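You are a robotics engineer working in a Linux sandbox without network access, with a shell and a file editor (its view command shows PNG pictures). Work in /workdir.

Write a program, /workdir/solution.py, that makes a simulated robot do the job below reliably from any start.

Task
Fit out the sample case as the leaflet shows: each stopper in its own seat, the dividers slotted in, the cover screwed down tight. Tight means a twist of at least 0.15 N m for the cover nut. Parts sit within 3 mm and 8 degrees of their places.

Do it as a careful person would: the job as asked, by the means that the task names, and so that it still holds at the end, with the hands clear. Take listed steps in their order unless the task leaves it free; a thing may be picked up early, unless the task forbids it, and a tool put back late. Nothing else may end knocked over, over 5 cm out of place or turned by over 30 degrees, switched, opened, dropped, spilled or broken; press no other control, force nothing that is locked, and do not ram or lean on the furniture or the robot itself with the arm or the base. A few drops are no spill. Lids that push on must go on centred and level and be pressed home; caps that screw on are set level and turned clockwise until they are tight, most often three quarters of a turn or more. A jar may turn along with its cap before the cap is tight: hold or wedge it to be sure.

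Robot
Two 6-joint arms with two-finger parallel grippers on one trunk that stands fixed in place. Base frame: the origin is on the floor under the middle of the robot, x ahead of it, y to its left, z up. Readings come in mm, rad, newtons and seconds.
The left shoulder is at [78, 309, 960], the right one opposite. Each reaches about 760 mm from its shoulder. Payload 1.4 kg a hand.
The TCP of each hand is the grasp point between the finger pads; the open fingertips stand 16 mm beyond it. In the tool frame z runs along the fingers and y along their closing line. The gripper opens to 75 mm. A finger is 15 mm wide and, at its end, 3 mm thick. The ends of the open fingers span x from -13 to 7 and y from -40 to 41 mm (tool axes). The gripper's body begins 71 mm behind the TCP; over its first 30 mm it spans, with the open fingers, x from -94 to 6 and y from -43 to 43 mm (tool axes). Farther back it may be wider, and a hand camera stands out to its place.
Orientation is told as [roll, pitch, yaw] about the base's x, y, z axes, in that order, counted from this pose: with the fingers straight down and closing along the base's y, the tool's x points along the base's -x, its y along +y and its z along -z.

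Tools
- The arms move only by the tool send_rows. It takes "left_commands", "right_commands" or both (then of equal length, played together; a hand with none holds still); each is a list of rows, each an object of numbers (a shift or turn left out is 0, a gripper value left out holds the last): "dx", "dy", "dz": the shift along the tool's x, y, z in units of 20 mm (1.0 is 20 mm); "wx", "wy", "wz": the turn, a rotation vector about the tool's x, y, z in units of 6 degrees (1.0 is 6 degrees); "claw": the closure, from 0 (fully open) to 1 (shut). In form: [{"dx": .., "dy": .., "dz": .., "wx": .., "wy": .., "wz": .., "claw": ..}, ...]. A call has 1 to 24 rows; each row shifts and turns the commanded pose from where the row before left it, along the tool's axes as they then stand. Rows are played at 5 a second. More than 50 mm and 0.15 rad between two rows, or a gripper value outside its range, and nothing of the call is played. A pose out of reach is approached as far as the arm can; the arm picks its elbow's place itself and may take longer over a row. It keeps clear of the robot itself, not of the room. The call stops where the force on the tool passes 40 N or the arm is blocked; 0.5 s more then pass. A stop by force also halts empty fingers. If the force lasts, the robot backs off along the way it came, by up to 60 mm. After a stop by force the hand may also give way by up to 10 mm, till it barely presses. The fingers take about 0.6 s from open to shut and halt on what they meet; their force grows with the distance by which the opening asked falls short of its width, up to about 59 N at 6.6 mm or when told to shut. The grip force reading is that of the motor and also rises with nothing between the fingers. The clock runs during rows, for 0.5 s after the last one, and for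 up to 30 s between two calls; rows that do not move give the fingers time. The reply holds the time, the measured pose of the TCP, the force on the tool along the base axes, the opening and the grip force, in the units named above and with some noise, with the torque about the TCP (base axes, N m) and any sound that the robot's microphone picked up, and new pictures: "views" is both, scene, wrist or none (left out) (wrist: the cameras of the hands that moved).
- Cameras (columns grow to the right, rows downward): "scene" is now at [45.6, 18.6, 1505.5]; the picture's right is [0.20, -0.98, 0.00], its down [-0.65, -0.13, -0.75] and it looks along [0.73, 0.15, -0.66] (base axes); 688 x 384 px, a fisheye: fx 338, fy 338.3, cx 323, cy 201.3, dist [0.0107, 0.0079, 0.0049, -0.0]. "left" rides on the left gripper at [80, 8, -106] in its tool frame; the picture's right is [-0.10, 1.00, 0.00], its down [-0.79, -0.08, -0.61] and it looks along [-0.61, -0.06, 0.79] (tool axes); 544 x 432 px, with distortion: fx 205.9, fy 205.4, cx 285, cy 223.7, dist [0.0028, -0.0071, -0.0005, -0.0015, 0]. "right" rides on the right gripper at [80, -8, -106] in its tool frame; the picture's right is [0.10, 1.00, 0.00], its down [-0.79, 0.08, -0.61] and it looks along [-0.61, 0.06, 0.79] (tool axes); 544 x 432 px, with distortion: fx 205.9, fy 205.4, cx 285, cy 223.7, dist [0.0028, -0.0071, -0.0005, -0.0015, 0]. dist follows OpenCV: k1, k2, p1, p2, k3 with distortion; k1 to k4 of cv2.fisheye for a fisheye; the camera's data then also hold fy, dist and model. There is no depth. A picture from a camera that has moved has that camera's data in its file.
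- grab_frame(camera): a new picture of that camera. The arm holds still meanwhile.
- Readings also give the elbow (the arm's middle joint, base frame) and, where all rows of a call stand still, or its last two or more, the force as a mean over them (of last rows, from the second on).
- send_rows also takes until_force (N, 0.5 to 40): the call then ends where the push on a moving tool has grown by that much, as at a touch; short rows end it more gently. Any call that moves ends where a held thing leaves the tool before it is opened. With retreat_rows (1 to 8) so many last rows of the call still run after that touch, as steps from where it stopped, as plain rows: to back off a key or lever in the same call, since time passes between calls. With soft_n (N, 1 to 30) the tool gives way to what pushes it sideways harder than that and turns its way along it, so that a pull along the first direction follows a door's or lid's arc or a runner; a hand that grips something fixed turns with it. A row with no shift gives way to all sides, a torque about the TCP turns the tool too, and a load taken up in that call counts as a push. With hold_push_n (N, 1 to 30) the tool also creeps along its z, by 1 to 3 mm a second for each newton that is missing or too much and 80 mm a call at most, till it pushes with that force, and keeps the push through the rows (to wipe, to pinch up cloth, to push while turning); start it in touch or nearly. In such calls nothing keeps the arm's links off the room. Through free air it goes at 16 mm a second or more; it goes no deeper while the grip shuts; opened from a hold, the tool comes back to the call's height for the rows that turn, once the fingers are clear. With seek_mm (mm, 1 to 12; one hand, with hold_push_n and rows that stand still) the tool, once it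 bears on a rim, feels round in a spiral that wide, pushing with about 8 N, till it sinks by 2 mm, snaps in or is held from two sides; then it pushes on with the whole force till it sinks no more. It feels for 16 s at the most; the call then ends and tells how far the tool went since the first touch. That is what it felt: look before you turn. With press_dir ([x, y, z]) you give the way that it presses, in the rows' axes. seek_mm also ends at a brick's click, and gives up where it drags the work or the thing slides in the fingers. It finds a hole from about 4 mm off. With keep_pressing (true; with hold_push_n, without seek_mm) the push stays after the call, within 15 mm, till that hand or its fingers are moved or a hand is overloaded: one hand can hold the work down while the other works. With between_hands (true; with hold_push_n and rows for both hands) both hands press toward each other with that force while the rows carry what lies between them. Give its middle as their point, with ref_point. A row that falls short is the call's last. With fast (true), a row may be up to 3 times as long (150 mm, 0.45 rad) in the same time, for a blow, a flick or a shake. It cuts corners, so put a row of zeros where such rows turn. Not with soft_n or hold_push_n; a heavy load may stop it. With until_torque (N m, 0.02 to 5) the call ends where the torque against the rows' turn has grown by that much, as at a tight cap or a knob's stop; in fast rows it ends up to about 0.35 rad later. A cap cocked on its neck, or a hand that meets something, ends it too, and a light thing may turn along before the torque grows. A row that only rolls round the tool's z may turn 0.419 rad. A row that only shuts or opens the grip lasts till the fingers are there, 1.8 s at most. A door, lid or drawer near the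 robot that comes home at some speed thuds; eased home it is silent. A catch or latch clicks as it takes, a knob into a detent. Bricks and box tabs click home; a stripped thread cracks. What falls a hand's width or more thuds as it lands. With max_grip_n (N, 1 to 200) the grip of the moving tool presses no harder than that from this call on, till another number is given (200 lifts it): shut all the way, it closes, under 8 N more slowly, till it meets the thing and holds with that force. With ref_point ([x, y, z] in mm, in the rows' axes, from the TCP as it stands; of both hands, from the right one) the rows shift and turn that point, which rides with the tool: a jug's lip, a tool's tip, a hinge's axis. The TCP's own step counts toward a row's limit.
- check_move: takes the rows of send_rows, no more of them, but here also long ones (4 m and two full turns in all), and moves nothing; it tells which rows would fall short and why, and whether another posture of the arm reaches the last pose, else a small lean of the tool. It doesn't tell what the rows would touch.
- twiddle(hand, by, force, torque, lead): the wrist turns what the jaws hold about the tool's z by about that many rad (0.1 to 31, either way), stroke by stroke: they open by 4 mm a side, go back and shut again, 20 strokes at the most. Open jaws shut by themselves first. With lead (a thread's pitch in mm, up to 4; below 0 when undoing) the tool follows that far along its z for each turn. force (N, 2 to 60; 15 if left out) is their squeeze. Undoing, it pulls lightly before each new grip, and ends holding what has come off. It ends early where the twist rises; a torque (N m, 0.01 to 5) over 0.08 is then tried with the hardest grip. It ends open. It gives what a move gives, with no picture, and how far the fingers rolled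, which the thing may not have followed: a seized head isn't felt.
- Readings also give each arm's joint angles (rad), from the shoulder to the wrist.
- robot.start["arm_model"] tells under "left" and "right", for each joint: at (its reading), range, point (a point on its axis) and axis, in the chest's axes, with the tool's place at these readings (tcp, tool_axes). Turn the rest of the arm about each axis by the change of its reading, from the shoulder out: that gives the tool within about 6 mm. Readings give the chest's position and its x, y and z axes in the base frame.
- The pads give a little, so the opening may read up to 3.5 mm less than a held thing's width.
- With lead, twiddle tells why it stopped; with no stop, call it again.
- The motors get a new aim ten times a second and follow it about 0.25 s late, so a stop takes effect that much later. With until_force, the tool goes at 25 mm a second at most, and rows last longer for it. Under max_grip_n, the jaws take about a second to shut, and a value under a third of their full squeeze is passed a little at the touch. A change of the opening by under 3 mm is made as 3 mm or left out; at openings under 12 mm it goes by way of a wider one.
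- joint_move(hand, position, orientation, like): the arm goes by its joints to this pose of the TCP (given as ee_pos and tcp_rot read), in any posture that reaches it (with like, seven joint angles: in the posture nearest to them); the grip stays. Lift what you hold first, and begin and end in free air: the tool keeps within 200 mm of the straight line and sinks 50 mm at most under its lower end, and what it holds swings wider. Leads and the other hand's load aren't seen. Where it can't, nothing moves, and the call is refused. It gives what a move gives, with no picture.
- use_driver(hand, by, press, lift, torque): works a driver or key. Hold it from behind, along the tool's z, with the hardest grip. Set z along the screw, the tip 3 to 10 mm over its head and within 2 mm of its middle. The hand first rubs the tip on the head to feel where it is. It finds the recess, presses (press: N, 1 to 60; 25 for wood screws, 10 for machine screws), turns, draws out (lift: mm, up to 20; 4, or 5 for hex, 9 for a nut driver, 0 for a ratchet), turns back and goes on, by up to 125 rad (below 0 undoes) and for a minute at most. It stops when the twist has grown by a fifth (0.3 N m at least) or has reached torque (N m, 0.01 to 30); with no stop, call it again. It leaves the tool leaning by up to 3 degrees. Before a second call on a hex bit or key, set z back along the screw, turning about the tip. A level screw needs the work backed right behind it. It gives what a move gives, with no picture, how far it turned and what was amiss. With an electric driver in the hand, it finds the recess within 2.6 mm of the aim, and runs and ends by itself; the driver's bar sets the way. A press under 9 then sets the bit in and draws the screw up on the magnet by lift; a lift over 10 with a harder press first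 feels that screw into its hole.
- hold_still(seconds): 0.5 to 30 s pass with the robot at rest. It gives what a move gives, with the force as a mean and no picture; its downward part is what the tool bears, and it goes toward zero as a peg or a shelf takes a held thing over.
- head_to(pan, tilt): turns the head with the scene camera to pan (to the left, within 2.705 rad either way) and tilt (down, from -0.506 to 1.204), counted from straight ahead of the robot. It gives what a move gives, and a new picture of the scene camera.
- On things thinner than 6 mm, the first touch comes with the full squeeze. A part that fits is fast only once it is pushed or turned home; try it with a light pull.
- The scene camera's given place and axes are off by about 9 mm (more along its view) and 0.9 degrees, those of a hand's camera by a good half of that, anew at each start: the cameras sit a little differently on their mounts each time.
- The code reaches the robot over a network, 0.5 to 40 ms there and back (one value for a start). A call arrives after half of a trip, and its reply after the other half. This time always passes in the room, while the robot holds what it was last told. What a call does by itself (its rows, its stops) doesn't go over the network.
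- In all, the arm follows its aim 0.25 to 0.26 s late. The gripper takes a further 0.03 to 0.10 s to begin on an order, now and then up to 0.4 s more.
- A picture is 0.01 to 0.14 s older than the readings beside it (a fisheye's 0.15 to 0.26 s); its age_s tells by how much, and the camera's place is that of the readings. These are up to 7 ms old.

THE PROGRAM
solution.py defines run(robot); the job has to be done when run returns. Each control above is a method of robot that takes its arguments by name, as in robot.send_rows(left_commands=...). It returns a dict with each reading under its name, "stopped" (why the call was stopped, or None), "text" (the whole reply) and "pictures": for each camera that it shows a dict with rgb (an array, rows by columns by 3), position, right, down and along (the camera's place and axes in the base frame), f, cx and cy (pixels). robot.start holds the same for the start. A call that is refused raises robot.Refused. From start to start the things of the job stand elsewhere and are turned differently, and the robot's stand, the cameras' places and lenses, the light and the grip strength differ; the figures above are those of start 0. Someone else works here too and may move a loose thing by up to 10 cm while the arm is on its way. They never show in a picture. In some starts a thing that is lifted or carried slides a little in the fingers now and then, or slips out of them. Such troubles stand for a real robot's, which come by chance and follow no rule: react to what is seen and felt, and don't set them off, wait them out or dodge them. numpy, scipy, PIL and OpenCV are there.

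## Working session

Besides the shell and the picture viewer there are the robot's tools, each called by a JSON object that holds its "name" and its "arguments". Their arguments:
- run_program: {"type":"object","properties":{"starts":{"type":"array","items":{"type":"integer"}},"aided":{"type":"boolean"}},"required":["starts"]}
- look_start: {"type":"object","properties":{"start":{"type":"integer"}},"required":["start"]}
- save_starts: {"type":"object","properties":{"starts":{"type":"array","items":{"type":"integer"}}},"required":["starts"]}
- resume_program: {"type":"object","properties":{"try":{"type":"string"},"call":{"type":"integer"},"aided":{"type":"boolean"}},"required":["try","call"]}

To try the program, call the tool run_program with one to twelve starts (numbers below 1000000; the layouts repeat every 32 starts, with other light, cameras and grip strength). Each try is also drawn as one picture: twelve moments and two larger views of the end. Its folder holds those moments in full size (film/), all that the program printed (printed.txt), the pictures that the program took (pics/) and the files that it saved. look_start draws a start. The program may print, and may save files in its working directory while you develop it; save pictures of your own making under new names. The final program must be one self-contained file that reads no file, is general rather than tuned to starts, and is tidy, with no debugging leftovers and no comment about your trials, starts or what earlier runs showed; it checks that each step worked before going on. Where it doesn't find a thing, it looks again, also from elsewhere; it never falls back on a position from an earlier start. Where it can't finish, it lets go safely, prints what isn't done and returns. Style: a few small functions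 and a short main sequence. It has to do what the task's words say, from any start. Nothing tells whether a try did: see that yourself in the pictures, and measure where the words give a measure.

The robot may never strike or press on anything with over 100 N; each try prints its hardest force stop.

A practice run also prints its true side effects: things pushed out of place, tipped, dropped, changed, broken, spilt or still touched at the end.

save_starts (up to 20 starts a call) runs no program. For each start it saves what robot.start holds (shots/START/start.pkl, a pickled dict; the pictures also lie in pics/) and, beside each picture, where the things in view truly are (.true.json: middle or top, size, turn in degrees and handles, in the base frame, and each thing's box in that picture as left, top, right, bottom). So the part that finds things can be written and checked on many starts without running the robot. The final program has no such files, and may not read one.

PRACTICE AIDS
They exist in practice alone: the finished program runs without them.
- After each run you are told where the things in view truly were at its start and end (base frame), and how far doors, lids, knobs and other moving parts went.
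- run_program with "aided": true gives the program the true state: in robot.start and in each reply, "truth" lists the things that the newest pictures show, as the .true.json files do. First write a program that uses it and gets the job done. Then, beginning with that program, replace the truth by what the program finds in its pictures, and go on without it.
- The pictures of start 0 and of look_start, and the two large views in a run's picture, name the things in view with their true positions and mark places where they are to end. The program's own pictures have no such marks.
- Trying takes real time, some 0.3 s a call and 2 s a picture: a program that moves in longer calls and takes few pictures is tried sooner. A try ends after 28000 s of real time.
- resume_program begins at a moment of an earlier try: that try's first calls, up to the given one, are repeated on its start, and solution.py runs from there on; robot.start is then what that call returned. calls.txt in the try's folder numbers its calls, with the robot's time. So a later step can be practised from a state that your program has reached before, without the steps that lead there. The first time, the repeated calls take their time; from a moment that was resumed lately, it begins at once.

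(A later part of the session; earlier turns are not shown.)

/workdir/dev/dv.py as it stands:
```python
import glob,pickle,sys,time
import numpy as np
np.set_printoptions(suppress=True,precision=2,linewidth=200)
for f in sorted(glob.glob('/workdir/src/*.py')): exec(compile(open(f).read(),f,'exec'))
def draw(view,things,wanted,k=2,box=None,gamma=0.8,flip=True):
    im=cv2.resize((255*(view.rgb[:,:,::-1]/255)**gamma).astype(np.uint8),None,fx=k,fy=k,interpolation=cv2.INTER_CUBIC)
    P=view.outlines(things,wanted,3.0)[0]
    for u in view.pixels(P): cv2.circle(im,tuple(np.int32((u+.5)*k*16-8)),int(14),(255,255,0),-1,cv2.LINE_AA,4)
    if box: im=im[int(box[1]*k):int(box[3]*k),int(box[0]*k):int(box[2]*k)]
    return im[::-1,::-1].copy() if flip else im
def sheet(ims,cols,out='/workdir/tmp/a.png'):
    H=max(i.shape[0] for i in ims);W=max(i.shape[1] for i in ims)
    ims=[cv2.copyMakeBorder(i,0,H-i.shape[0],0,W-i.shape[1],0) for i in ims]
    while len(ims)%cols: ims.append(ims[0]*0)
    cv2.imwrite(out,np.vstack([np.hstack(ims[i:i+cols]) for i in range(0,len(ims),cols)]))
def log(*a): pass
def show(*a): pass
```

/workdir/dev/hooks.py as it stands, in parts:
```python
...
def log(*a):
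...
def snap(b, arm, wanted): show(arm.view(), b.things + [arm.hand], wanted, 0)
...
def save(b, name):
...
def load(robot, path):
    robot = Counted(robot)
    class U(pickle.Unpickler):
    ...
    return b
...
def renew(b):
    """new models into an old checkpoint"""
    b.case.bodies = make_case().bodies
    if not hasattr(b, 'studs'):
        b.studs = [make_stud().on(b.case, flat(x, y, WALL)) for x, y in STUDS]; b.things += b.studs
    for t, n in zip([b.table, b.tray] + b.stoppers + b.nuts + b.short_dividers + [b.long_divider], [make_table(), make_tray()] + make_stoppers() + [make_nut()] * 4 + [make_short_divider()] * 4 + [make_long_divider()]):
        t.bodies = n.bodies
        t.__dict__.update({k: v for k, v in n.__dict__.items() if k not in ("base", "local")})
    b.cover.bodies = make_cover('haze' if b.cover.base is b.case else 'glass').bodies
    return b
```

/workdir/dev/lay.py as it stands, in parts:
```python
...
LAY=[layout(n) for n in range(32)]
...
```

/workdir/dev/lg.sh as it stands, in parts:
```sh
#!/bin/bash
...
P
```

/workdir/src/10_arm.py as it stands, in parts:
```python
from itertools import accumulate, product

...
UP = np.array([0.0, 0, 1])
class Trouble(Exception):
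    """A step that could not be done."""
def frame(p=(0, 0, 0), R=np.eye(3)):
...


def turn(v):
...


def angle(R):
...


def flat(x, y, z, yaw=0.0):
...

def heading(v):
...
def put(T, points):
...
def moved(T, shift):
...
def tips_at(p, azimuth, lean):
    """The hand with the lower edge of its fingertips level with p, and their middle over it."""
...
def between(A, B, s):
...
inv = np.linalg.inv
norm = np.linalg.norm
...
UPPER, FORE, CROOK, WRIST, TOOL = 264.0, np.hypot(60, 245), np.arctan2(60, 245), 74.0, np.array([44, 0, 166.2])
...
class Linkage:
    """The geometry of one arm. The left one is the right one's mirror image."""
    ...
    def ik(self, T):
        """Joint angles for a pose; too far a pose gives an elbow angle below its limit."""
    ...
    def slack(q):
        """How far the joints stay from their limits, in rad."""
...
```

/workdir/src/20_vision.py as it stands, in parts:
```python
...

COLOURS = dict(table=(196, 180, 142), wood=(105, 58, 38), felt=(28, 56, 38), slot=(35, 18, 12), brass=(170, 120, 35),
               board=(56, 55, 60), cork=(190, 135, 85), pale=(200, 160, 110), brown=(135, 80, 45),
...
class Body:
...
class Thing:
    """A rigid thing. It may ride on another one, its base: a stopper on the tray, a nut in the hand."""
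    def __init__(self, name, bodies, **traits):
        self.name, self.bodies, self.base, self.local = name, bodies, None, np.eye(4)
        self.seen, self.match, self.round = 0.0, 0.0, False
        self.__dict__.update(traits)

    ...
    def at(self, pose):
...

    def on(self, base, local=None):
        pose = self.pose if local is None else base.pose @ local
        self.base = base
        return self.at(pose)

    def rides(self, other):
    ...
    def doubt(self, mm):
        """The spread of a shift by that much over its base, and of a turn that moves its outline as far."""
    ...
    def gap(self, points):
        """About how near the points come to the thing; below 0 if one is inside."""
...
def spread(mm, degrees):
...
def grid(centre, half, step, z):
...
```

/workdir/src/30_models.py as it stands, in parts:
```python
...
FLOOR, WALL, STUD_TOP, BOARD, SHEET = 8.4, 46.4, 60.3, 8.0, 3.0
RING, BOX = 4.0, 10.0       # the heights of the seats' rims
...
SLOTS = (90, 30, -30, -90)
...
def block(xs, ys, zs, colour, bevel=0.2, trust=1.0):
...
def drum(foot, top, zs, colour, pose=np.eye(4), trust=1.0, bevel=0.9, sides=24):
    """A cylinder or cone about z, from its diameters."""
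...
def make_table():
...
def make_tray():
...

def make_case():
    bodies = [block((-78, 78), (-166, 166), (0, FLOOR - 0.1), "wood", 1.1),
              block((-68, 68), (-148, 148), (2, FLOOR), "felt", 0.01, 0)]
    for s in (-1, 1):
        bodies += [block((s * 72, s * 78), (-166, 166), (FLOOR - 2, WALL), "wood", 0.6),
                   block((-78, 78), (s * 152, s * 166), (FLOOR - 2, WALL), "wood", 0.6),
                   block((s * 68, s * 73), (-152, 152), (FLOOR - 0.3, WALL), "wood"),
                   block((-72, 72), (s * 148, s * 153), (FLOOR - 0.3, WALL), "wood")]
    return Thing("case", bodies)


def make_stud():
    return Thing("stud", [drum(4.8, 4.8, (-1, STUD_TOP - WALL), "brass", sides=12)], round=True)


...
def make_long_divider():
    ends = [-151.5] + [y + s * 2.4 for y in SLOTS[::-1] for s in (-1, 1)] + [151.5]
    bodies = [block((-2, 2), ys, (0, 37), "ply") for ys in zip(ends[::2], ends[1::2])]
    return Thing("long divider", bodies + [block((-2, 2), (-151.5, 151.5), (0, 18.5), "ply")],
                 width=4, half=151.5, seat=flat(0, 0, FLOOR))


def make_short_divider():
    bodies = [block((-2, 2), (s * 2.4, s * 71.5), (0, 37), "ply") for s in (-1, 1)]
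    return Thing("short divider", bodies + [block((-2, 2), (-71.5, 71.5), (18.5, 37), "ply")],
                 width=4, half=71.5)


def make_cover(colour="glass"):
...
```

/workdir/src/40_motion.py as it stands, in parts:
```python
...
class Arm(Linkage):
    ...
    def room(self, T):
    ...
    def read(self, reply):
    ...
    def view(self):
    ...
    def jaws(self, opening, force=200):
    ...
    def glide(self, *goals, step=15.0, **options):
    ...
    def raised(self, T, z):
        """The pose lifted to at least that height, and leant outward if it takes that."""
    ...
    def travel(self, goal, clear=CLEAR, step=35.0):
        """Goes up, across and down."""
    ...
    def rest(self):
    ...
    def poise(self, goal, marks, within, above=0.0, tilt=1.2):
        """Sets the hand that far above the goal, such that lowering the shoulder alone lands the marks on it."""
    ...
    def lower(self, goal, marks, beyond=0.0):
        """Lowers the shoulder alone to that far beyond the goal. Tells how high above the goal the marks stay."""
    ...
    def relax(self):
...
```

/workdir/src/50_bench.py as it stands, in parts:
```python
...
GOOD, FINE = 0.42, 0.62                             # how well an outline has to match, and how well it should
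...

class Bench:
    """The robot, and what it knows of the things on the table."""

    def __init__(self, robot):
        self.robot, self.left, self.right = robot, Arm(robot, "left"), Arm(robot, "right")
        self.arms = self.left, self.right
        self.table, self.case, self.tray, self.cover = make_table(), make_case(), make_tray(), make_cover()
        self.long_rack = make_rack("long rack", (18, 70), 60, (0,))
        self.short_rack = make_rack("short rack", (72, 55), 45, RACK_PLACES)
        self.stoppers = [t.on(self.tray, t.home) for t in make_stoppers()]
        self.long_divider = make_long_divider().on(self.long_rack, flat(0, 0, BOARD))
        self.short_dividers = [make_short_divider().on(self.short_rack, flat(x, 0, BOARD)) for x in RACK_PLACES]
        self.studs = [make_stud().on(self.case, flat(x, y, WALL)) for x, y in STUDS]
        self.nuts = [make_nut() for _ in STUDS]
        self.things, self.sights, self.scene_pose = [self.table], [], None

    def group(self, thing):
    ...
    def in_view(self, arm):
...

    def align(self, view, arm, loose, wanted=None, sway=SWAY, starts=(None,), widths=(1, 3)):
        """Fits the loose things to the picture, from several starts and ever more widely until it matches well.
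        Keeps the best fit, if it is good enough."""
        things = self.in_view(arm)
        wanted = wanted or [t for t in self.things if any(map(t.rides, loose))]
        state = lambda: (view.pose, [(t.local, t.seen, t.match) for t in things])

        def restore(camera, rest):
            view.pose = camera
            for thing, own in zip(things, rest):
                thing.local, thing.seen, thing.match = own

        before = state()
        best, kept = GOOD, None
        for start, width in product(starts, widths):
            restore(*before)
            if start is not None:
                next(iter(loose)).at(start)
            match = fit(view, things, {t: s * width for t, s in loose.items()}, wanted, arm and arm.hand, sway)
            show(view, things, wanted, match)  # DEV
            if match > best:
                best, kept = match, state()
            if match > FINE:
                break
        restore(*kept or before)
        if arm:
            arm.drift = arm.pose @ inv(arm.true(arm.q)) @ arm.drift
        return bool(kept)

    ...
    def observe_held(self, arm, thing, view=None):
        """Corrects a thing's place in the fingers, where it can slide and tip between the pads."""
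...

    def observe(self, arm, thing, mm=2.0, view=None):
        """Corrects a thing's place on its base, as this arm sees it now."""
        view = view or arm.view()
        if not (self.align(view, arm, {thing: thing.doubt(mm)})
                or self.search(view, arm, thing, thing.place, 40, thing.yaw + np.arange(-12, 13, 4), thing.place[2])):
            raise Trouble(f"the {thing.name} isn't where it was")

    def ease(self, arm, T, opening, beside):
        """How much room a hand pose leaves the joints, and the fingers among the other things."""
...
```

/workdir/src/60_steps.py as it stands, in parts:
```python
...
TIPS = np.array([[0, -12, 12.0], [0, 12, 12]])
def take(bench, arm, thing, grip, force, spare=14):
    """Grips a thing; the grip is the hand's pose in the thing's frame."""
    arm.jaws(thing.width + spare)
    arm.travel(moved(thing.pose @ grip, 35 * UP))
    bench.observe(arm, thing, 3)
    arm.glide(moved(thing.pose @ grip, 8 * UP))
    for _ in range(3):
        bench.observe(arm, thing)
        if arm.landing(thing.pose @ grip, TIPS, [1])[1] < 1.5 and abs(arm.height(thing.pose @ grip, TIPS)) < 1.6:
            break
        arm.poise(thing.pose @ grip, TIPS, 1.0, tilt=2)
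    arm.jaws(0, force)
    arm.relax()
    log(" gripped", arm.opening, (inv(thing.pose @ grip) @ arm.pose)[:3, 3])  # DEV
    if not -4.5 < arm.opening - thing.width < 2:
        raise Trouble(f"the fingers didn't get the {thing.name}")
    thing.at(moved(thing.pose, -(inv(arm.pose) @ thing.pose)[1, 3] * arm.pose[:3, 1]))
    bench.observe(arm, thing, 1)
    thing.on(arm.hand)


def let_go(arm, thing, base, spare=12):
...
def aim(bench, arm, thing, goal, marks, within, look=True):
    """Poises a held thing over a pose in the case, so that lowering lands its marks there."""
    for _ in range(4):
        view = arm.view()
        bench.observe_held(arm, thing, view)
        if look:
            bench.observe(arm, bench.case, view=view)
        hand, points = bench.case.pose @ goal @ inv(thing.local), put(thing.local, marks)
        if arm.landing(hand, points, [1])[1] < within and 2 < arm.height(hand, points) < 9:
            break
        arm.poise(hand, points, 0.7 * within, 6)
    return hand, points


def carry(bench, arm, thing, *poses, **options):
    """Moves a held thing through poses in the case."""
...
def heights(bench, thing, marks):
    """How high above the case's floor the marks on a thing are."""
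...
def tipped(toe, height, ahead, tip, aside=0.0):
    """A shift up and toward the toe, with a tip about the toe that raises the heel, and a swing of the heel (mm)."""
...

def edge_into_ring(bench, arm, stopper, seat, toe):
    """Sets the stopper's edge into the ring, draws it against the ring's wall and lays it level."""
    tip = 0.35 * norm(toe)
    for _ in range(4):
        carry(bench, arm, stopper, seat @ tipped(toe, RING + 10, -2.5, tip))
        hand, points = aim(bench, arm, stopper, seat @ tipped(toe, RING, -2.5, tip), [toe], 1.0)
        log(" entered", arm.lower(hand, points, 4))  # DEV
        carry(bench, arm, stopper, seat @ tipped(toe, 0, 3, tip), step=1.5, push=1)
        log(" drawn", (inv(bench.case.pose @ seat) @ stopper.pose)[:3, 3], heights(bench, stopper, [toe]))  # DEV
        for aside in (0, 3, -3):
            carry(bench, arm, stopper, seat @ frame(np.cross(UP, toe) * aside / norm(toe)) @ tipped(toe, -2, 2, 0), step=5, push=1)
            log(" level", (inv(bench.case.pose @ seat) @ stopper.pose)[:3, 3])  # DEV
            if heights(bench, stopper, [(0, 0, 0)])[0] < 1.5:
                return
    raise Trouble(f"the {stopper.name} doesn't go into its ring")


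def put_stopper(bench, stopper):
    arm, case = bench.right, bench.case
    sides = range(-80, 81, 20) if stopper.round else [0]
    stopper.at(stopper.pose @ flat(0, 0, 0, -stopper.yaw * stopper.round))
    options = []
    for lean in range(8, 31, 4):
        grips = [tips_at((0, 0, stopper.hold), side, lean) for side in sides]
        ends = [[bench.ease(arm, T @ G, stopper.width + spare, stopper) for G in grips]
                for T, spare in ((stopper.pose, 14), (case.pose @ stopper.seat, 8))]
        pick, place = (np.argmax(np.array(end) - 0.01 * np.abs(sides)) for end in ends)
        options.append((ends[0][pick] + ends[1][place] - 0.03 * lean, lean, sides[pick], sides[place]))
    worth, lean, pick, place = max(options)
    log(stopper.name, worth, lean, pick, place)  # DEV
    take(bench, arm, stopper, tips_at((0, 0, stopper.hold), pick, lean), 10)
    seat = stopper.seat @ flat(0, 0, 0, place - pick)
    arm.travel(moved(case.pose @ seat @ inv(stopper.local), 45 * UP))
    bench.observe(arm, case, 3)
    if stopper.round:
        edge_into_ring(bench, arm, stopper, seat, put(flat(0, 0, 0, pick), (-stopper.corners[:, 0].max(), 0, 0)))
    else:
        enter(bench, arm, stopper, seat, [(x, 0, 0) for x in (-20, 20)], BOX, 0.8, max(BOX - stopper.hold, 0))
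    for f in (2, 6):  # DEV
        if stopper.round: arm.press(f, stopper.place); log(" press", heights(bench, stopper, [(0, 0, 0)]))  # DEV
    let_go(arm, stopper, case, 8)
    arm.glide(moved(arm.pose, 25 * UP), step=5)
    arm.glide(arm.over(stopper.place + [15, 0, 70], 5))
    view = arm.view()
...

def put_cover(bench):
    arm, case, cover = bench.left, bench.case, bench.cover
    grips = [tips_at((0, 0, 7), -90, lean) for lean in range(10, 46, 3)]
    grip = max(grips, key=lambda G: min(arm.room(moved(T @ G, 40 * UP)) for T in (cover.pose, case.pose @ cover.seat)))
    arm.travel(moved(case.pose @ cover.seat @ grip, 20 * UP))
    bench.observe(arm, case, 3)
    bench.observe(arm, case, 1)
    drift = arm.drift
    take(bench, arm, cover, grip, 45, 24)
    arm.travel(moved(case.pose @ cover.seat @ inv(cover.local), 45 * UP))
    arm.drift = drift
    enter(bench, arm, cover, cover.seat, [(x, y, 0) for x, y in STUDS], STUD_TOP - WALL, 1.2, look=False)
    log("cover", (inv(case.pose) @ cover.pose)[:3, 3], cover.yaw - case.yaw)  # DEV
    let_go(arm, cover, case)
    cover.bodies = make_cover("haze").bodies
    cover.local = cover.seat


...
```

View /workdir/tmp/a.png

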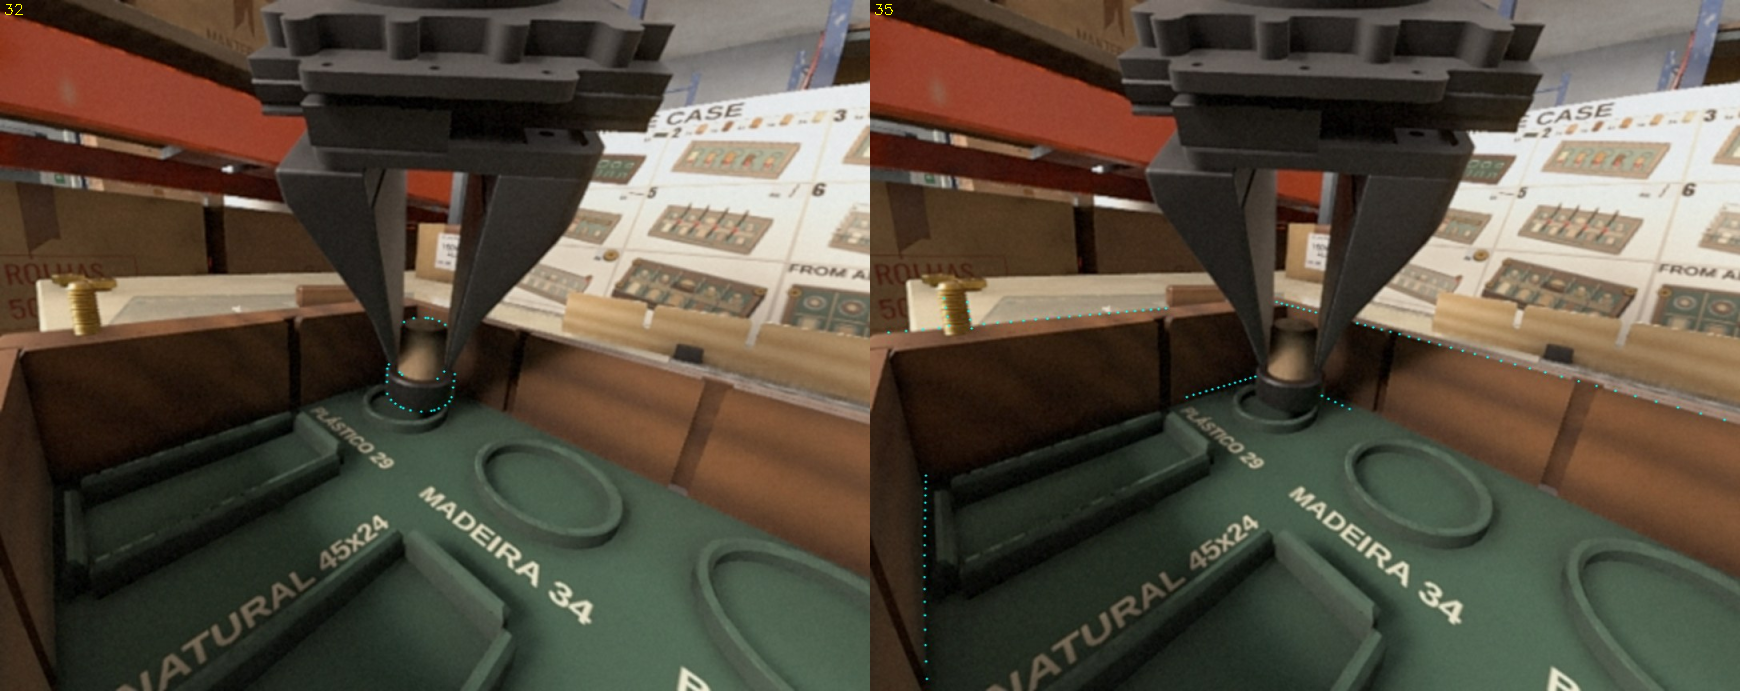

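```bash
cd /workdir && python - <<'E'
p='/workdir/src/30_models.py'; s=open(p).read()
s=s.replace('''(FLOOR - 0.3, WALL), "wood")]
    return Thing("case", bodies)''','''(FLOOR - 0.3, WALL), "wood"),
                   block((-2.4, 2.4), (s * 147.9, s * 149), (FLOOR, WALL - 3), "slot", 0.01, 0.5)]
        bodies += [block((s * 67.9, s * 69), (y - 2.4, y + 2.4), (FLOOR, WALL - 3), "slot", 0.01, 0.5) for y in SLOTS]
    for stopper in stoppers:
        (x, y, _), rim = stopper.corners.max(0) + 3.5, (FLOOR - 1, FLOOR + (RING if stopper.round else BOX))
        body = drum(2 * x, 2 * x, rim, "felt", bevel=0.1) if stopper.round else block((-x, x), (-y, y), rim, "felt")
        bodies.append(Body(body.corners + stopper.seat[:3, 3] - FLOOR * UP, "felt", 0))
    return Thing("case", bodies)''').replace("def make_case():","def make_case(stoppers):")
s=s.replace("slot=(35, 18, 12)","slot=(35, 18, 12)")
open(p,'w').write(s)
p='/workdir/src/20_vision.py'; s=open(p).read()
s=s.replace("slot=(35, 18, 12)","slot=(55, 30, 20)")
open(p,'w').write(s)
p='/workdir/src/50_bench.py'; s=open(p).read()
s=s.replace('''        self.table, self.case, self.tray, self.cover = make_table(), make_case(), make_tray(), make_cover()
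''','''        self.table, self.tray, self.cover = make_table(), make_tray(), make_cover()
''').replace('''        self.long_divider = make_long''','''        self.case = make_case(self.stoppers)
        self.long_divider = make_long''')
s=s.replace("starts=(None,), widths=(1, 3)):","starts=(None,), widths=(1, 3), good=GOOD):").replace("best, kept = GOOD, None","best, kept = good, None")
s=s.replace('''        restore(*kept or before)
''','''        if best < 0.6: restore(*before); dump(self, view, arm, loose, wanted, sway)  # DEV
        restore(*kept or before)
''')
s=s.replace("def observe(self, arm, thing, mm=2.0, view=None):","def observe(self, arm, thing, mm=2.0, view=None, good=GOOD):").replace("{thing: thing.doubt(mm)})","{thing: thing.doubt(mm)}, good=good)")
open(p,'w').write(s)
p='/workdir/src/60_steps.py'; s=open(p).read()
s=s.replace("bench.observe(arm, bench.case, view=view)\n        hand","bench.observe(arm, bench.case, 1, view, good=0.3)\n        hand")
s=s.replace('''def edge_into_ring(bench, arm, stopper, seat, toe):
    """Sets the stopper's edge into the ring, draws it against the ring's wall and lays it level."""
    tip = 0.35 * norm(toe)
''','''def edge_into_ring(bench, arm, stopper, seat):
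    """Sets the stopper's edge into the ring, draws it against the ring's wall and lays it level."""
    radius = stopper.corners[:, 0].max()
    toes, tip = [put(flat(0, 0, 0, yaw), (radius, 0, 0)) for yaw in range(0, 360, 30)], 0.32 * radius
    hand = lambda toe: bench.case.pose @ seat @ tipped(toe, 0, 0, tip) @ inv(stopper.local)
    toe = max(toes, key=lambda toe: bench.ease(arm, hand(toe), stopper.width, stopper) + 0.05 * (hand(toe) @ arm.eye)[2, 3])
''')
s=s.replace("edge_into_ring(bench, arm, stopper, seat, put(flat(0, 0, 0, pick), (-stopper.corners[:, 0].max(), 0, 0)))","edge_into_ring(bench, arm, stopper, seat)")
s=s.replace("- 0.03 * lean, lean","- 0.12 * lean, lean").replace("for lean in range(8, 31, 4):","for lean in range(4, 37, 4):")
open(p,'w').write(s)
E
sed -i 's/make_case().bodies/make_case(make_stoppers()).bodies/' dev/hooks.py
cat >> dev/hooks.py <<'E'
DUMP = [40]
def dump(b, view, arm, loose, wanted, sway):
    if not SAVE[0] or DUMP[0] <= 0: return
    DUMP[0] -= 1
    T = b.in_view(arm); ix = lambda t: -1 if t is None else T.index(t) if t in T else -2
    pickle.dump(dict(pic=view.data, cam=view.pose, things=[(t.name, ix(t.base), t.local, t.pose) for t in T], w=arm and arm.opening,
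                     loose={ix(t): s for t, s in loose.items()}, wanted=[ix(t) for t in wanted], sway=sway), open('d%03d.pkl' % _N[0], 'wb'))
E
echo "def dump(*a): pass" >> dev/dv.py
cat > dev/x8.py <<'E'
def main(robot):
    b=renew(load(robot,'018_start0/drawn'))
    for s in b.stoppers[5:]:
        try: put_stopper(b,s)
        except Trouble as e: log(e); break
    b.right.rest(); save(b,'stoppers')
E
dev/build.sh dev/hooks.py dev/x8.py
```

```text
1211 solution.py
```

{"name": "resume_program", "arguments": {"try": "018_start0", "call": 171, "aided": true}}

```text
start 0: the program ran to its end; ended at 459 s after 195 calls; force stops 0; side effects: none; picture: runs/027_start0/film.png
truly, at the start (base frame, mm): sample case middle [582.0, 12.0, 770.0], turned -90.0 degrees; long wine cork middle [457.0, -399.0, 760.0], turned -95.0 degrees; natural wine cork middle [470.0, -246.0, 760.0], turned -95.0 degrees; fat sparkling cork middle [452.0, -450.0, 763.0], turned -95.0 degrees; dark granule cork middle [465.0, -297.0, 759.0], turned -95.0 degrees; short wine cork middle [461.0, -348.0, 759.0], turned -95.0 degrees; plastic-top stopper middle [533.0, -354.0, 764.0], turned -95.0 degrees; wood-top stopper middle [524.0, -456.0, 765.0], turned -95.0 degrees; jar bung middle [542.0, -253.0, 760.0], turned -95.0 degrees; metal-top stopper middle [537.0, -303.0, 764.0], turned -95.0 degrees; tapered flask cork middle [528.0, -405.0, 764.0], turned -95.0 degrees; long divider middle [705.0, -27.0, 766.0], turned -88.0 degrees; short divider middle [642.0, -307.0, 766.0], turned -118.0 degrees; short divider middle [673.0, -324.0, 766.0], turned -118.0 degrees; short divider middle [705.0, -341.0, 766.0], turned -118.0 degrees; short divider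 middle [737.0, -358.0, 766.0], turned -118.0 degrees
truly, at the end (base frame, mm): sample case middle [442.0, -2.0, 770.0], turned -92.0 degrees; long wine cork middle [457.0, -399.0, 761.0], turned -95.0 degrees; natural wine cork middle [470.0, -246.0, 760.0], turned -95.0 degrees; fat sparkling cork middle [452.0, -450.0, 763.0], turned -95.0 degrees; dark granule cork middle [465.0, -297.0, 760.0], turned -95.0 degrees; short wine cork middle [461.0, -348.0, 759.0], turned -95.0 degrees; plastic-top stopper middle [482.0, 116.0, 764.0], turned -55.0 degrees; wood-top stopper middle [480.0, 56.0, 766.0], turned -54.0 degrees; jar bung middle [477.0, -4.0, 760.0], turned -94.0 degrees; metal-top stopper middle [475.0, -63.0, 764.0], turned -94.0 degrees; tapered flask cork middle [473.0, -124.0, 765.0], turned -137.0 degrees; long divider middle [705.0, -27.0, 766.0], turned -88.0 degrees; short divider middle [642.0, -307.0, 766.0], turned -118.0 degrees; short divider middle [673.0, -324.0, 766.0], turned -118.0 degrees; short divider middle [705.0, -341.0, 766.0], turned -118.0 degrees; short divider middle [737.0, -358.0, 766.0], turned -118.0 degrees
```

```bash
cd /workdir; dev/lg.sh 027
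```

```text
plastic-top stopper 20.16 32 0 40 P3(0.73 0.87 h -0.1) | gripped 19.10 [0.82 0.27 -0.07] 7:plas.23 8:plas.21 P3(0.51 0.78 h 8.1) 11:plas.18 12:plas.22 13:case.51 14:case.52 | entered -3.98 | drawn [-0.81 -1.98 2.28] [-0.09] | level [0.3 -0.26 0.2] | press [-1.1] | press [-2.34] | placed True [0.59 0.06 0.] 271.10 [(array([483., 116., 764.]), -55.0)]
wood-top stopper 21.46 20 0 40 P5(0.79 1.05 h -0.1) | gripped 19.10 [-0.33 0.98 0.27] P6(0.26 1.03 h 7.0) | entered 1.06 | drawn [-0.11 1.39 1.95] [-0.64] | level [-0.57 -0.94 0.06] | press [-0.66] | press [-2.99] | placed True [0.5 -0.17 0.] 313.60 [(array([480., 56., 766.]), -54.0)]
jar bung 20.96 12 0 0 P3(0.23 0.33 h -0.2) | gripped 38.10 [0.44 -0.31 0.63] P3(0.22 0.54 h 6.2) P4(0.39 0.81 h 4.6) P8(0.68 0.66 h 6.5) P2(0.47 0.32 h 6.7) | entered -2.30 | drawn [1.06 -0.95 3.41] [0.24] | level [-1.03 0.2 2.58] | level [-1.14 -1.53 -0.34] | press [-0.83] | press [-1.94] | placed True [-0.48 -0.51 0.] 363.60 [(array([477., -4., 760.]), -94.0)]
metal-top stopper 23.10 4 0 0 P5(0.24 1.11 h 0.6) P2(0.86 0.73 h -0.4) | gripped 18.90 [-0.11 -0. 0.61] P7(0.55 1.14 h 4.3) | entered -1.07 | drawn [-1.39 1.52 2.21] [-0.21] | level [-0.74 -0.14 0.57] | press [0.16] | press [-0.73] | placed True [-0.42 0.2 0.] 406.90 [(array([475., -63., 764.]), -94.0)]
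tapered flask cork 23.52 4 40 0 P6(0.06 0.82 h 0.4) | gripped 19.60 [-0.9 -0.34 -0.26] P11(0.21 0.49 h 4.2) | entered -2.34 | drawn [-0.66 0.29 1.86] [0.17] | level [-0.06 -0.24 0.27] | press [-0.04] | press [-0.54] | placed True [0.15 0.3 0.] 454.40 [(array([473., -124., 765.]), -137.0)]
SAVED stoppers call 366 t 459.10
```

```bash
cd /workdir && python - <<'E'
p='/workdir/src/20_vision.py'; s=open(p).read()
s=s.replace("self.seen, self.match, self.round = 0.0, 0.0, False","self.seen, self.match, self.round, self.play = 0.0, 0.0, False, None")
s=s.replace('''    def on(self, base, local=None):
        pose = self.pose if local is None else base.pose @ local
        self.base = base
''','''    def on(self, base, local=None, play=None):
        """Lets the thing ride on a base; play is the spread of its pose there, if it sits loosely."""
        pose = self.pose if local is None else base.pose @ local
        self.base, self.play = base, play
''')
open(p,'w').write(s)
p='/workdir/src/50_bench.py'; s=open(p).read()
s=s.replace("on(self.long_rack, flat(0, 0, BOARD))","on(self.long_rack, flat(0, 0, BOARD), IN_CLIPS)").replace("flat(x, 0, BOARD)) for","flat(x, 0, BOARD), IN_CLIPS) for")
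s=s.replace("\n\nclass Bench:","IN_CLIPS = spread((0.1, 1, 0), (0, 2, 0))           # how a divider sits in its rack\n\n\nclass Bench:")
s=s.replace('''        if not (self.align(view, arm, {thing: thing.doubt(mm)}, good=good)''','''        thing = thing if thing.play is None else thing.base
        loose = {thing: thing.doubt(mm)} | {t: t.play for t in self.group(thing) if t.play is not None}
        if not (self.align(view, arm, loose, good=good)''')
open(p,'w').write(s)
p='/workdir/src/60_steps.py'; s=open(p).read()
s=s.replace('''def put_cover(bench):''','''def square_grips(plate):
    """Grips near the divider's heel, leaning toward its toe."""
    return [tips_at((0, -plate.hold, 24), 90, lean) for lean in range(28, 47, 2)]


def within_reach(arm, plate, pose=None):
    pose = plate.pose if pose is None else pose
    return max(arm.room(moved(pose @ G, 20 * UP)) for G in square_grips(plate)) > 0.1


def face(arm, plates):
    """Of a divider's two ends, makes the one nearer to the arm its heel."""
    for plate in plates:
        plate.local = plate.local @ flat(0, 0, 0, 180 * (put(inv(plate.pose), arm.base)[1] > 0))


def fork(bench, arm, plate):
    """Sets the open fingers astride a divider near its heel, as squarely as the arm can."""
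    away = -np.sign(put(inv(plate.pose), arm.base)[0])
    poses = ((tips_at((0, -plate.hold, 25), 90 - away * slant, lean), slant) for slant in range(0, 60, 2) for lean in (40, 46))
    grip, slant = next((G, slant) for G, slant in poses if arm.room(moved(plate.pose @ G, 30 * UP)) > 0.06)
    grip = moved(grip, (6 * away * np.sin(np.radians(slant)), 0, 0))
    log("fork", plate.name, slant, plate.base.place, plate.base.yaw)  # DEV
    arm.jaws(20 * np.tan(np.radians(slant)) + 18 / np.cos(np.radians(slant)))
    arm.travel(moved(plate.pose @ grip, 30 * UP))
    bench.observe(arm, plate, 3)
    arm.glide(moved(plate.pose @ grip, 20 * UP))
    bench.observe(arm, plate)
    arm.poise(plate.pose @ grip, TIPS, 2, 18, tilt=3)
    arm.lower(plate.pose @ grip, TIPS)
    return away, slant


def draw_long_rack(bench, arm):
    """Draws one end of the long divider toward the robot, until a hand can take it."""
    plate = bench.long_divider
    for _ in range(4):
        if within_reach(arm, plate):
            return
        away, slant = fork(bench, arm, plate)
        shift = -away * (14 + 1.2 * slant) * plate.pose[:3, 0]
        arm.glide(moved(arm.pose, shift * [1, 1, 0]), step=4)
        plate.base.at(plate.base.pose @ flat(0, 0, 0, -away * 0.4 * slant))
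        snap(bench, arm, [plate.base, plate])  # DEV
        arm.glide(moved(arm.pose, 35 * UP - 0.1 * shift))
        bench.observe(arm, plate, 6)
        log(" drawn", plate.base.place, plate.base.yaw, np.degrees(angle(plate.local)))  # DEV
    raise Trouble("the long divider stays out of reach")


def drag_rack(bench, arm, plate, goal):
    """Slides the short rack to a pose, by one of its dividers."""
    rack = plate.base
    away, slant = fork(bench, arm, plate)
    grip = frame(put(plate.pose, (0, -plate.hold, 0)))
    arm.jaws(0, 30)
    rack.at(grip @ flat(0, 0, 0, -away * slant) @ inv(grip) @ rack.pose)
    bench.observe(arm, plate, 5)
    log(" turned", rack.place, rack.yaw, arm.opening, np.degrees(angle(plate.local)))  # DEV
    hold = inv(rack.pose) @ arm.pose
    way = [between(rack.pose, goal, s) for s in np.linspace(0, 1, 21)]
    way = list(takewhile(lambda T: arm.room(T @ hold) > 0.02, way[1:]))
    arm.glide(way[-1] @ hold, step=5)
    rack.at(way[-1])
    arm.relax()
    arm.jaws(20)
    arm.glide(arm.raised(arm.pose, arm.pose[2, 3] + 30))
    bench.observe(arm, plate, 4)
    log(" dragged", len(way), rack.place, rack.yaw, goal[:3, 3], heading(goal[:3, 0]))  # DEV


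def handy_place(bench, arm, rack, plates):
    """The nearest pose of the rack, clear of the other things, in which all its dividers are within reach."""
    away, others = -np.sign(put(inv(plates[0].pose), arm.base)[0]), [t for t in bench.things[1:] if not t.rides(rack)]
    outline = grid((0, 0), (72, 72), 8, 4).reshape(-1, 3)
    moves = sorted(product(range(0, 80, 4), range(-50, 1, 10), range(-30, 31, 10)), key=lambda m: m[0] + 0.3 * np.hypot(*m[1:]))
    for swing, x, y in moves:
        pose = moved(rack.pose @ flat(0, 0, 0, -away * swing), (x, y, 0))
        if all(within_reach(arm, p, moved(pose, (10, 0, 0)) @ p.local) for p in plates) \\
                and min(t.gap(put(pose, outline)) for t in others) > 2:
            return pose
    raise Trouble("there is no room to turn the short rack")


def slot_in(bench, arm, plate, seat):
    """Sets the divider's toe into its slot, pushes it to the slot's back and lowers the heel into the other one."""
    toe, heel = ends = np.array([[0, plate.half, 0], [0, -plate.half, 0]])
    depth, tip = WALL - FLOOR, 9
    for shift in (0, 1.6, -1.6, 3.2, -3.2):
        start = lambda height: seat @ frame((shift, 0, 0)) @ tipped(toe, height, -2, tip)
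        carry(bench, arm, plate, start(depth + 10))
        arm.lower(*aim(bench, arm, plate, start(depth), ends, 1.0), 6)
        log(" toe", heights(bench, plate, ends) - depth, plate.local[:3, 3])  # DEV
        spy(bench, plate)  # DEV
        bench.observe_held(arm, plate)
        if heights(bench, plate, ends)[0] > depth - 2.5:
            continue
        for aside in (0, 4, -4, 7, -7):
            carry(bench, arm, plate, seat @ tipped(toe, depth - 8, 2, 0, aside), step=2, push=1)
            log(" heel", heights(bench, plate, ends) - depth)  # DEV
            if heights(bench, plate, ends).max() < depth - 3:
                break
        else:
            continue
        for aside in (0, 3, -3):
            carry(bench, arm, plate, seat @ tipped(toe, -2, 0, 0, aside), step=4, push=1.5)
            log(" down", heights(bench, plate, ends))  # DEV
            if heights(bench, plate, ends).mean() < 4:
                return
    raise Trouble(f"the {plate.name} doesn't go into its slots")


def put_divider(bench, arm, plate, seat):
    case = bench.case
    grip = max(square_grips(plate), key=lambda G: min(arm.room(moved(plate.pose @ G, 20 * UP)), 0.2) + 0.1 * (G @ arm.eye)[2, 3] / 60)
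    log(plate.name, np.degrees(np.arccos(-grip[2, 2])))  # DEV
    take(bench, arm, plate, grip, 200)
    arm.travel(moved(case.pose @ seat @ inv(plate.local), 65 * UP))
    bench.observe(arm, case, 3)
    slot_in(bench, arm, plate, seat)
    let_go(arm, plate, case, 10)
    plate.local = seat
    arm.glide(moved(arm.pose, 25 * UP), step=5)
    spy(bench, plate)  # DEV


def put_dividers(bench):
    plate = bench.long_divider
    arm = min(bench.arms, key=lambda arm: abs(put(inv(plate.pose), arm.base)[0]) + 0.3 * norm(plate.place - arm.base))
    face(arm, [plate])
    draw_long_rack(bench, arm)
    put_divider(bench, arm, plate, flat(0, 0, FLOOR, 90 - 90 * arm.sign))
    arm.rest()
    arm, rack, home = bench.right, bench.short_rack, bench.short_rack.pose
    plates = bench.short_dividers
    face(arm, plates)
    drag_rack(bench, arm, plates[0], handy_place(bench, arm, rack, plates))
    for plate, y in zip(plates[::-1], SLOTS):
        if plate is plates[0]:
            drag_rack(bench, arm, plate, home)
        put_divider(bench, arm, plate, flat(0, y, FLOOR, -90))


def put_cover(bench):''')
s=s.replace('''    bench.observe(arm, thing, 1)
    thing.on(arm.hand)
''','''    if thing.play is None:
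        bench.observe(arm, thing, 1)
    else:
        pivot, across = frame(arm.pose[:3, 3]), arm.pose[:3, 1] * np.sign(arm.pose[:3, 1] @ thing.pose[:3, 0])
        thing.at(pivot @ frame(R=turn(np.cross(thing.pose[:3, 0], across))) @ inv(pivot) @ thing.pose)
    thing.on(arm.hand)
''')
open(p,'w').write(s)
p='/workdir/src/30_models.py'; s=open(p).read()
s=s.replace("width=4, half=151.5, seat=flat(0, 0, FLOOR))","width=4, half=151.5, hold=112)").replace("width=4, half=71.5)","width=4, half=71.5, hold=40)")
open(p,'w').write(s)
p='/workdir/src/10_arm.py'; s=open(p).read()
s=s.replace("accumulate, product","accumulate, product, takewhile")
open(p,'w').write(s)
E
python - <<'E'
p='/workdir/dev/hooks.py'; s=open(p).read()
s=s.replace('''    b.cover.bodies =''','''    for t in b.things + [a.hand for a in b.arms]: t.play = IN_CLIPS if t.base in (b.long_rack, b.short_rack) else None
    b.cover.bodies =''')
s+='''def spy(b, thing):
    t = b.robot.grab_frame(camera="scene").get("truth") or []
    t = [x for x in t if x["name"] == thing.name]
    if t:
        x = min(t, key=lambda x: norm(np.array(x["centre"]) - thing.place)); log(" true", np.array(x["centre"]), x["yaw"])
'''
open(p,'w').write(s)
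E
cat > dev/x8.py <<'E'
def main(robot):
    b=renew(load(robot,'018_start0/drawn'))
    try: put_dividers(b)
    except Trouble as e: log(e)
E
dev/build.sh dev/hooks.py dev/x8.py
```

```text
1366 solution.py
```

{"name": "resume_program", "arguments": {"try": "018_start0", "call": 171, "aided": true}}

```text
start 0: the program ran to its end; ended at 238 s after 2 calls; force stops 0; side effects: none; picture: runs/028_start0/film.png
truly, at the start (base frame, mm): sample case middle [582.0, 12.0, 770.0], turned -90.0 degrees; long wine cork middle [457.0, -399.0, 760.0], turned -95.0 degrees; natural wine cork middle [470.0, -246.0, 760.0], turned -95.0 degrees; fat sparkling cork middle [452.0, -450.0, 763.0], turned -95.0 degrees; dark granule cork middle [465.0, -297.0, 759.0], turned -95.0 degrees; short wine cork middle [461.0, -348.0, 759.0], turned -95.0 degrees; plastic-top stopper middle [533.0, -354.0, 764.0], turned -95.0 degrees; wood-top stopper middle [524.0, -456.0, 765.0], turned -95.0 degrees; jar bung middle [542.0, -253.0, 760.0], turned -95.0 degrees; metal-top stopper middle [537.0, -303.0, 764.0], turned -95.0 degrees; tapered flask cork middle [528.0, -405.0, 764.0], turned -95.0 degrees; long divider middle [705.0, -27.0, 766.0], turned -88.0 degrees; short divider middle [642.0, -307.0, 766.0], turned -118.0 degrees; short divider middle [673.0, -324.0, 766.0], turned -118.0 degrees; short divider middle [705.0, -341.0, 766.0], turned -118.0 degrees; short divider middle [737.0, -358.0, 766.0], turned -118.0 degrees
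truly, at the end (base frame, mm): sample case middle [443.0, -2.0, 770.0], turned -92.0 degrees; long wine cork middle [457.0, -399.0, 760.0], turned -95.0 degrees; natural wine cork middle [470.0, -246.0, 760.0], turned -95.0 degrees; fat sparkling cork middle [452.0, -450.0, 763.0], turned -95.0 degrees; dark granule cork middle [465.0, -297.0, 759.0], turned -95.0 degrees; short wine cork middle [461.0, -348.0, 759.0], turned -95.0 degrees; plastic-top stopper middle [533.0, -354.0, 764.0], turned -95.0 degrees; wood-top stopper middle [524.0, -456.0, 765.0], turned -95.0 degrees; jar bung middle [542.0, -253.0, 760.0], turned -95.0 degrees; metal-top stopper middle [537.0, -303.0, 764.0], turned -95.0 degrees; tapered flask cork middle [528.0, -405.0, 764.0], turned -95.0 degrees; long divider middle [705.0, -27.0, 766.0], turned -88.0 degrees; short divider middle [642.0, -307.0, 766.0], turned -118.0 degrees; short divider middle [673.0, -324.0, 766.0], turned -118.0 degrees; short divider middle [705.0, -341.0, 766.0], turned -118.0 degrees; short divider middle [737.0, -358.0, 766.0], turned -118.0 degrees
```

```bash
cd /workdir; Q=1 dev/lg.sh 028
```

```text
fork long divider 46 [701.95 -15.29 740.] 3.29
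the left arm can't reach [691. 104. 818.]
```

```bash
cd /workdir && cat dev/lay.py | head -30; cat > dev/r1.py <<'E'
exec(open('/workdir/dev/dv.py').read()); __name__='x'; exec(open('/workdir/dev/lay.py').read())
R,L=Linkage('right'),Linkage('left')
room=lambda a,T:a.slack(a.ik(T))
print(LAY[0].keys())
E
python dev/r1.py
```

```text
exec(open('/workdir/dev/dv.py').read())
import json
class Rb: pass
def start(n):
    rb=Rb(); rb.start=pickle.load(open(f'/workdir/shots/{n}/start.pkl','rb')); return rb
def layout(n):
    tr={}
    for f in glob.glob(f'/workdir/shots/{n}/**/*.true.json',recursive=True):
        d=json.load(open(f)); d=d if isinstance(d,list) else d.get('things',d)
        for t in d: tr.setdefault(t['name'],{})[tuple(t['centre'])]=t
    one=lambda k:list(tr[k].values())[0]
    P=lambda k:flat(*one(k)['centre'][:2],740,one(k)['yaw']+90)
    c=(np.array(one('plastic-top stopper')['centre'])+one('short wine cork')['centre'])/2
    sd=np.array(sorted(tr['short divider']))
    yaw=one('short divider')['yaw']+90; r=sd[0]+54*np.array([np.cos(np.radians(yaw)),np.sin(np.radians(yaw)),0])
    return dict(case=P('sample case'),long=P('long divider'),tray=flat(c[0],c[1],740,one('jar bung')['yaw']+90),short=flat(r[0],r[1],740,yaw),n=len(sd))
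LAY=[layout(n) for n in range(32)]
if __name__=='__main__':
    for n,L in enumerate(LAY): print(n,' '.join('%s(%4.0f,%4.0f,%3.0f)'%(k,*L[k][:2,3],heading(L[k][:,0])) for k in ('case','long','tray','short')),L['n'])
dict_keys(['case', 'long', 'tray', 'short', 'n'])
```

```bash
cd /workdir && cat > dev/r1.py <<'E'
exec(open('/workdir/dev/dv.py').read()); __name__='x'; exec(open('/workdir/dev/lay.py').read())
R,L=Linkage('right'),Linkage('left')
room=lambda a,T:a.slack(a.ik(T))
def slant(a,P,hold,lift,m,leans=(40,46,50)):
    if put(inv(P),a.base)[1]>0: P=P@flat(0,0,0,180)
    away=-np.sign(put(inv(P),a.base)[0])
    for s in range(0,90,2):
        for l in leans:
            if room(a,moved(P@tips_at((0,-hold,25),90-away*s,l),lift*UP))>m: return s
    return 99
def need(a,P,hold):
    if put(inv(P),a.base)[1]>0: P=P@flat(0,0,0,180)
    away=-np.sign(put(inv(P),a.base)[0])
    for d in range(0,60,2):
        Q=P@frame((0,40,0))@flat(0,0,0,-away*d)@frame((0,-40,0))
        if max(room(a,moved(Q@tips_at((0,-hold,24),90,l),20*UP)) for l in range(28,47,2))>0.1: return d
for n,Y in enumerate(LAY[:32:2]):
    P=Y['long']@frame((0,0,8)); S=Y['short']@frame((-54,0,8))
    print(2*n,P[:2,3].round(),round(heading(P[:,0])),'R',[slant(R,P,h,30,.06) for h in (112,138)],need(R,P,112),need(R,P,130),'L',[slant(L,P,h,30,.06) for h in (112,138)],need(L,P,112),need(L,P,130),'| short',round(heading(S[:,0])),[slant(R,S,h,30,.06) for h in (40,58)])
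E
python dev/r1.py; python - <<'E'
exec(open('/workdir/dev/dv.py').read())
R=Linkage('right')
for q2 in (0.45,0.51,0.55,0.65,0.8): 
    b=q2-CROOK; print(q2, np.sqrt(UPPER**2+FORE**2+2*UPPER*FORE*np.cos(b)))
import pickle
m=pickle.load(open('/workdir/shots/0/start.pkl','rb'))['arm_model']['right']
print([j['range'] for j in (m['joints'] if isinstance(m,dict) and 'joints' in m else [])] or m.keys())
E
```

```text
0 [705. -27.] 2 R [46, 46] 24 22 L [42, 38] 22 20 | short -28 [0, 0]
2 [730. -31.] 11 R [99, 99] 36 36 L [40, 32] 20 18 | short 7 [20, 20]
4 [753. -19.] -9 R [62, 50] 26 22 L [99, 99] 42 38 | short 15 [10, 10]
6 [722. -48.] -5 R [40, 38] 22 20 L [99, 99] 32 30 | short -12 [10, 10]
8 [743.  31.] -9 R [99, 48] 26 22 L [99, 99] 38 36 | short 13 [14, 16]
10 [737.  11.] -1 R [99, 70] 30 26 L [99, 72] 30 28 | short 21 [8, 8]
12 [725.   5.] -2 R [54, 50] 26 24 L [66, 60] 28 26 | short -16 [20, 20]
14 [743.  12.] 4 R [99, 99] 34 32 L [99, 58] 28 24 | short 26 [0, 0]
16 [734. -48.] -6 R [44, 42] 22 22 L [99, 99] 36 34 | short -33 [2, 2]
18 [683.   7.] 0 R [32, 32] 18 16 L [32, 30] 18 16 | short 19 [10, 10]
20 [725.   0.] 0 R [60, 54] 26 24 L [60, 54] 26 24 | short 6 [24, 26]
22 [750. -28.] -10 R [50, 44] 24 22 L [99, 99] 42 40 | short -15 [8, 10]
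24 [725.  38.] -5 R [54, 46] 24 22 L [68, 66] 30 28 | short -8 [26, 26]
26 [748. -54.] -10 R [46, 40] 22 20 L [99, 99] 44 40 | short -6 [32, 32]
28 [749.  30.] 8 R [99, 99] 40 38 L [56, 48] 24 22 | short -16 [12, 12]
30 [709.  10.] 0 R [46, 44] 24 22 L [44, 44] 24 22 | short 15 [10, 10]
0.45 513.4029073554084
0.51 511.55125323891536
0.55 510.0610782897877
0.65 505.4450568697092
0.8 496.15806038080865
dict_keys(['at', 'range', 'point', 'axis', 'slides', 'tcp', 'tool_axes'])
```

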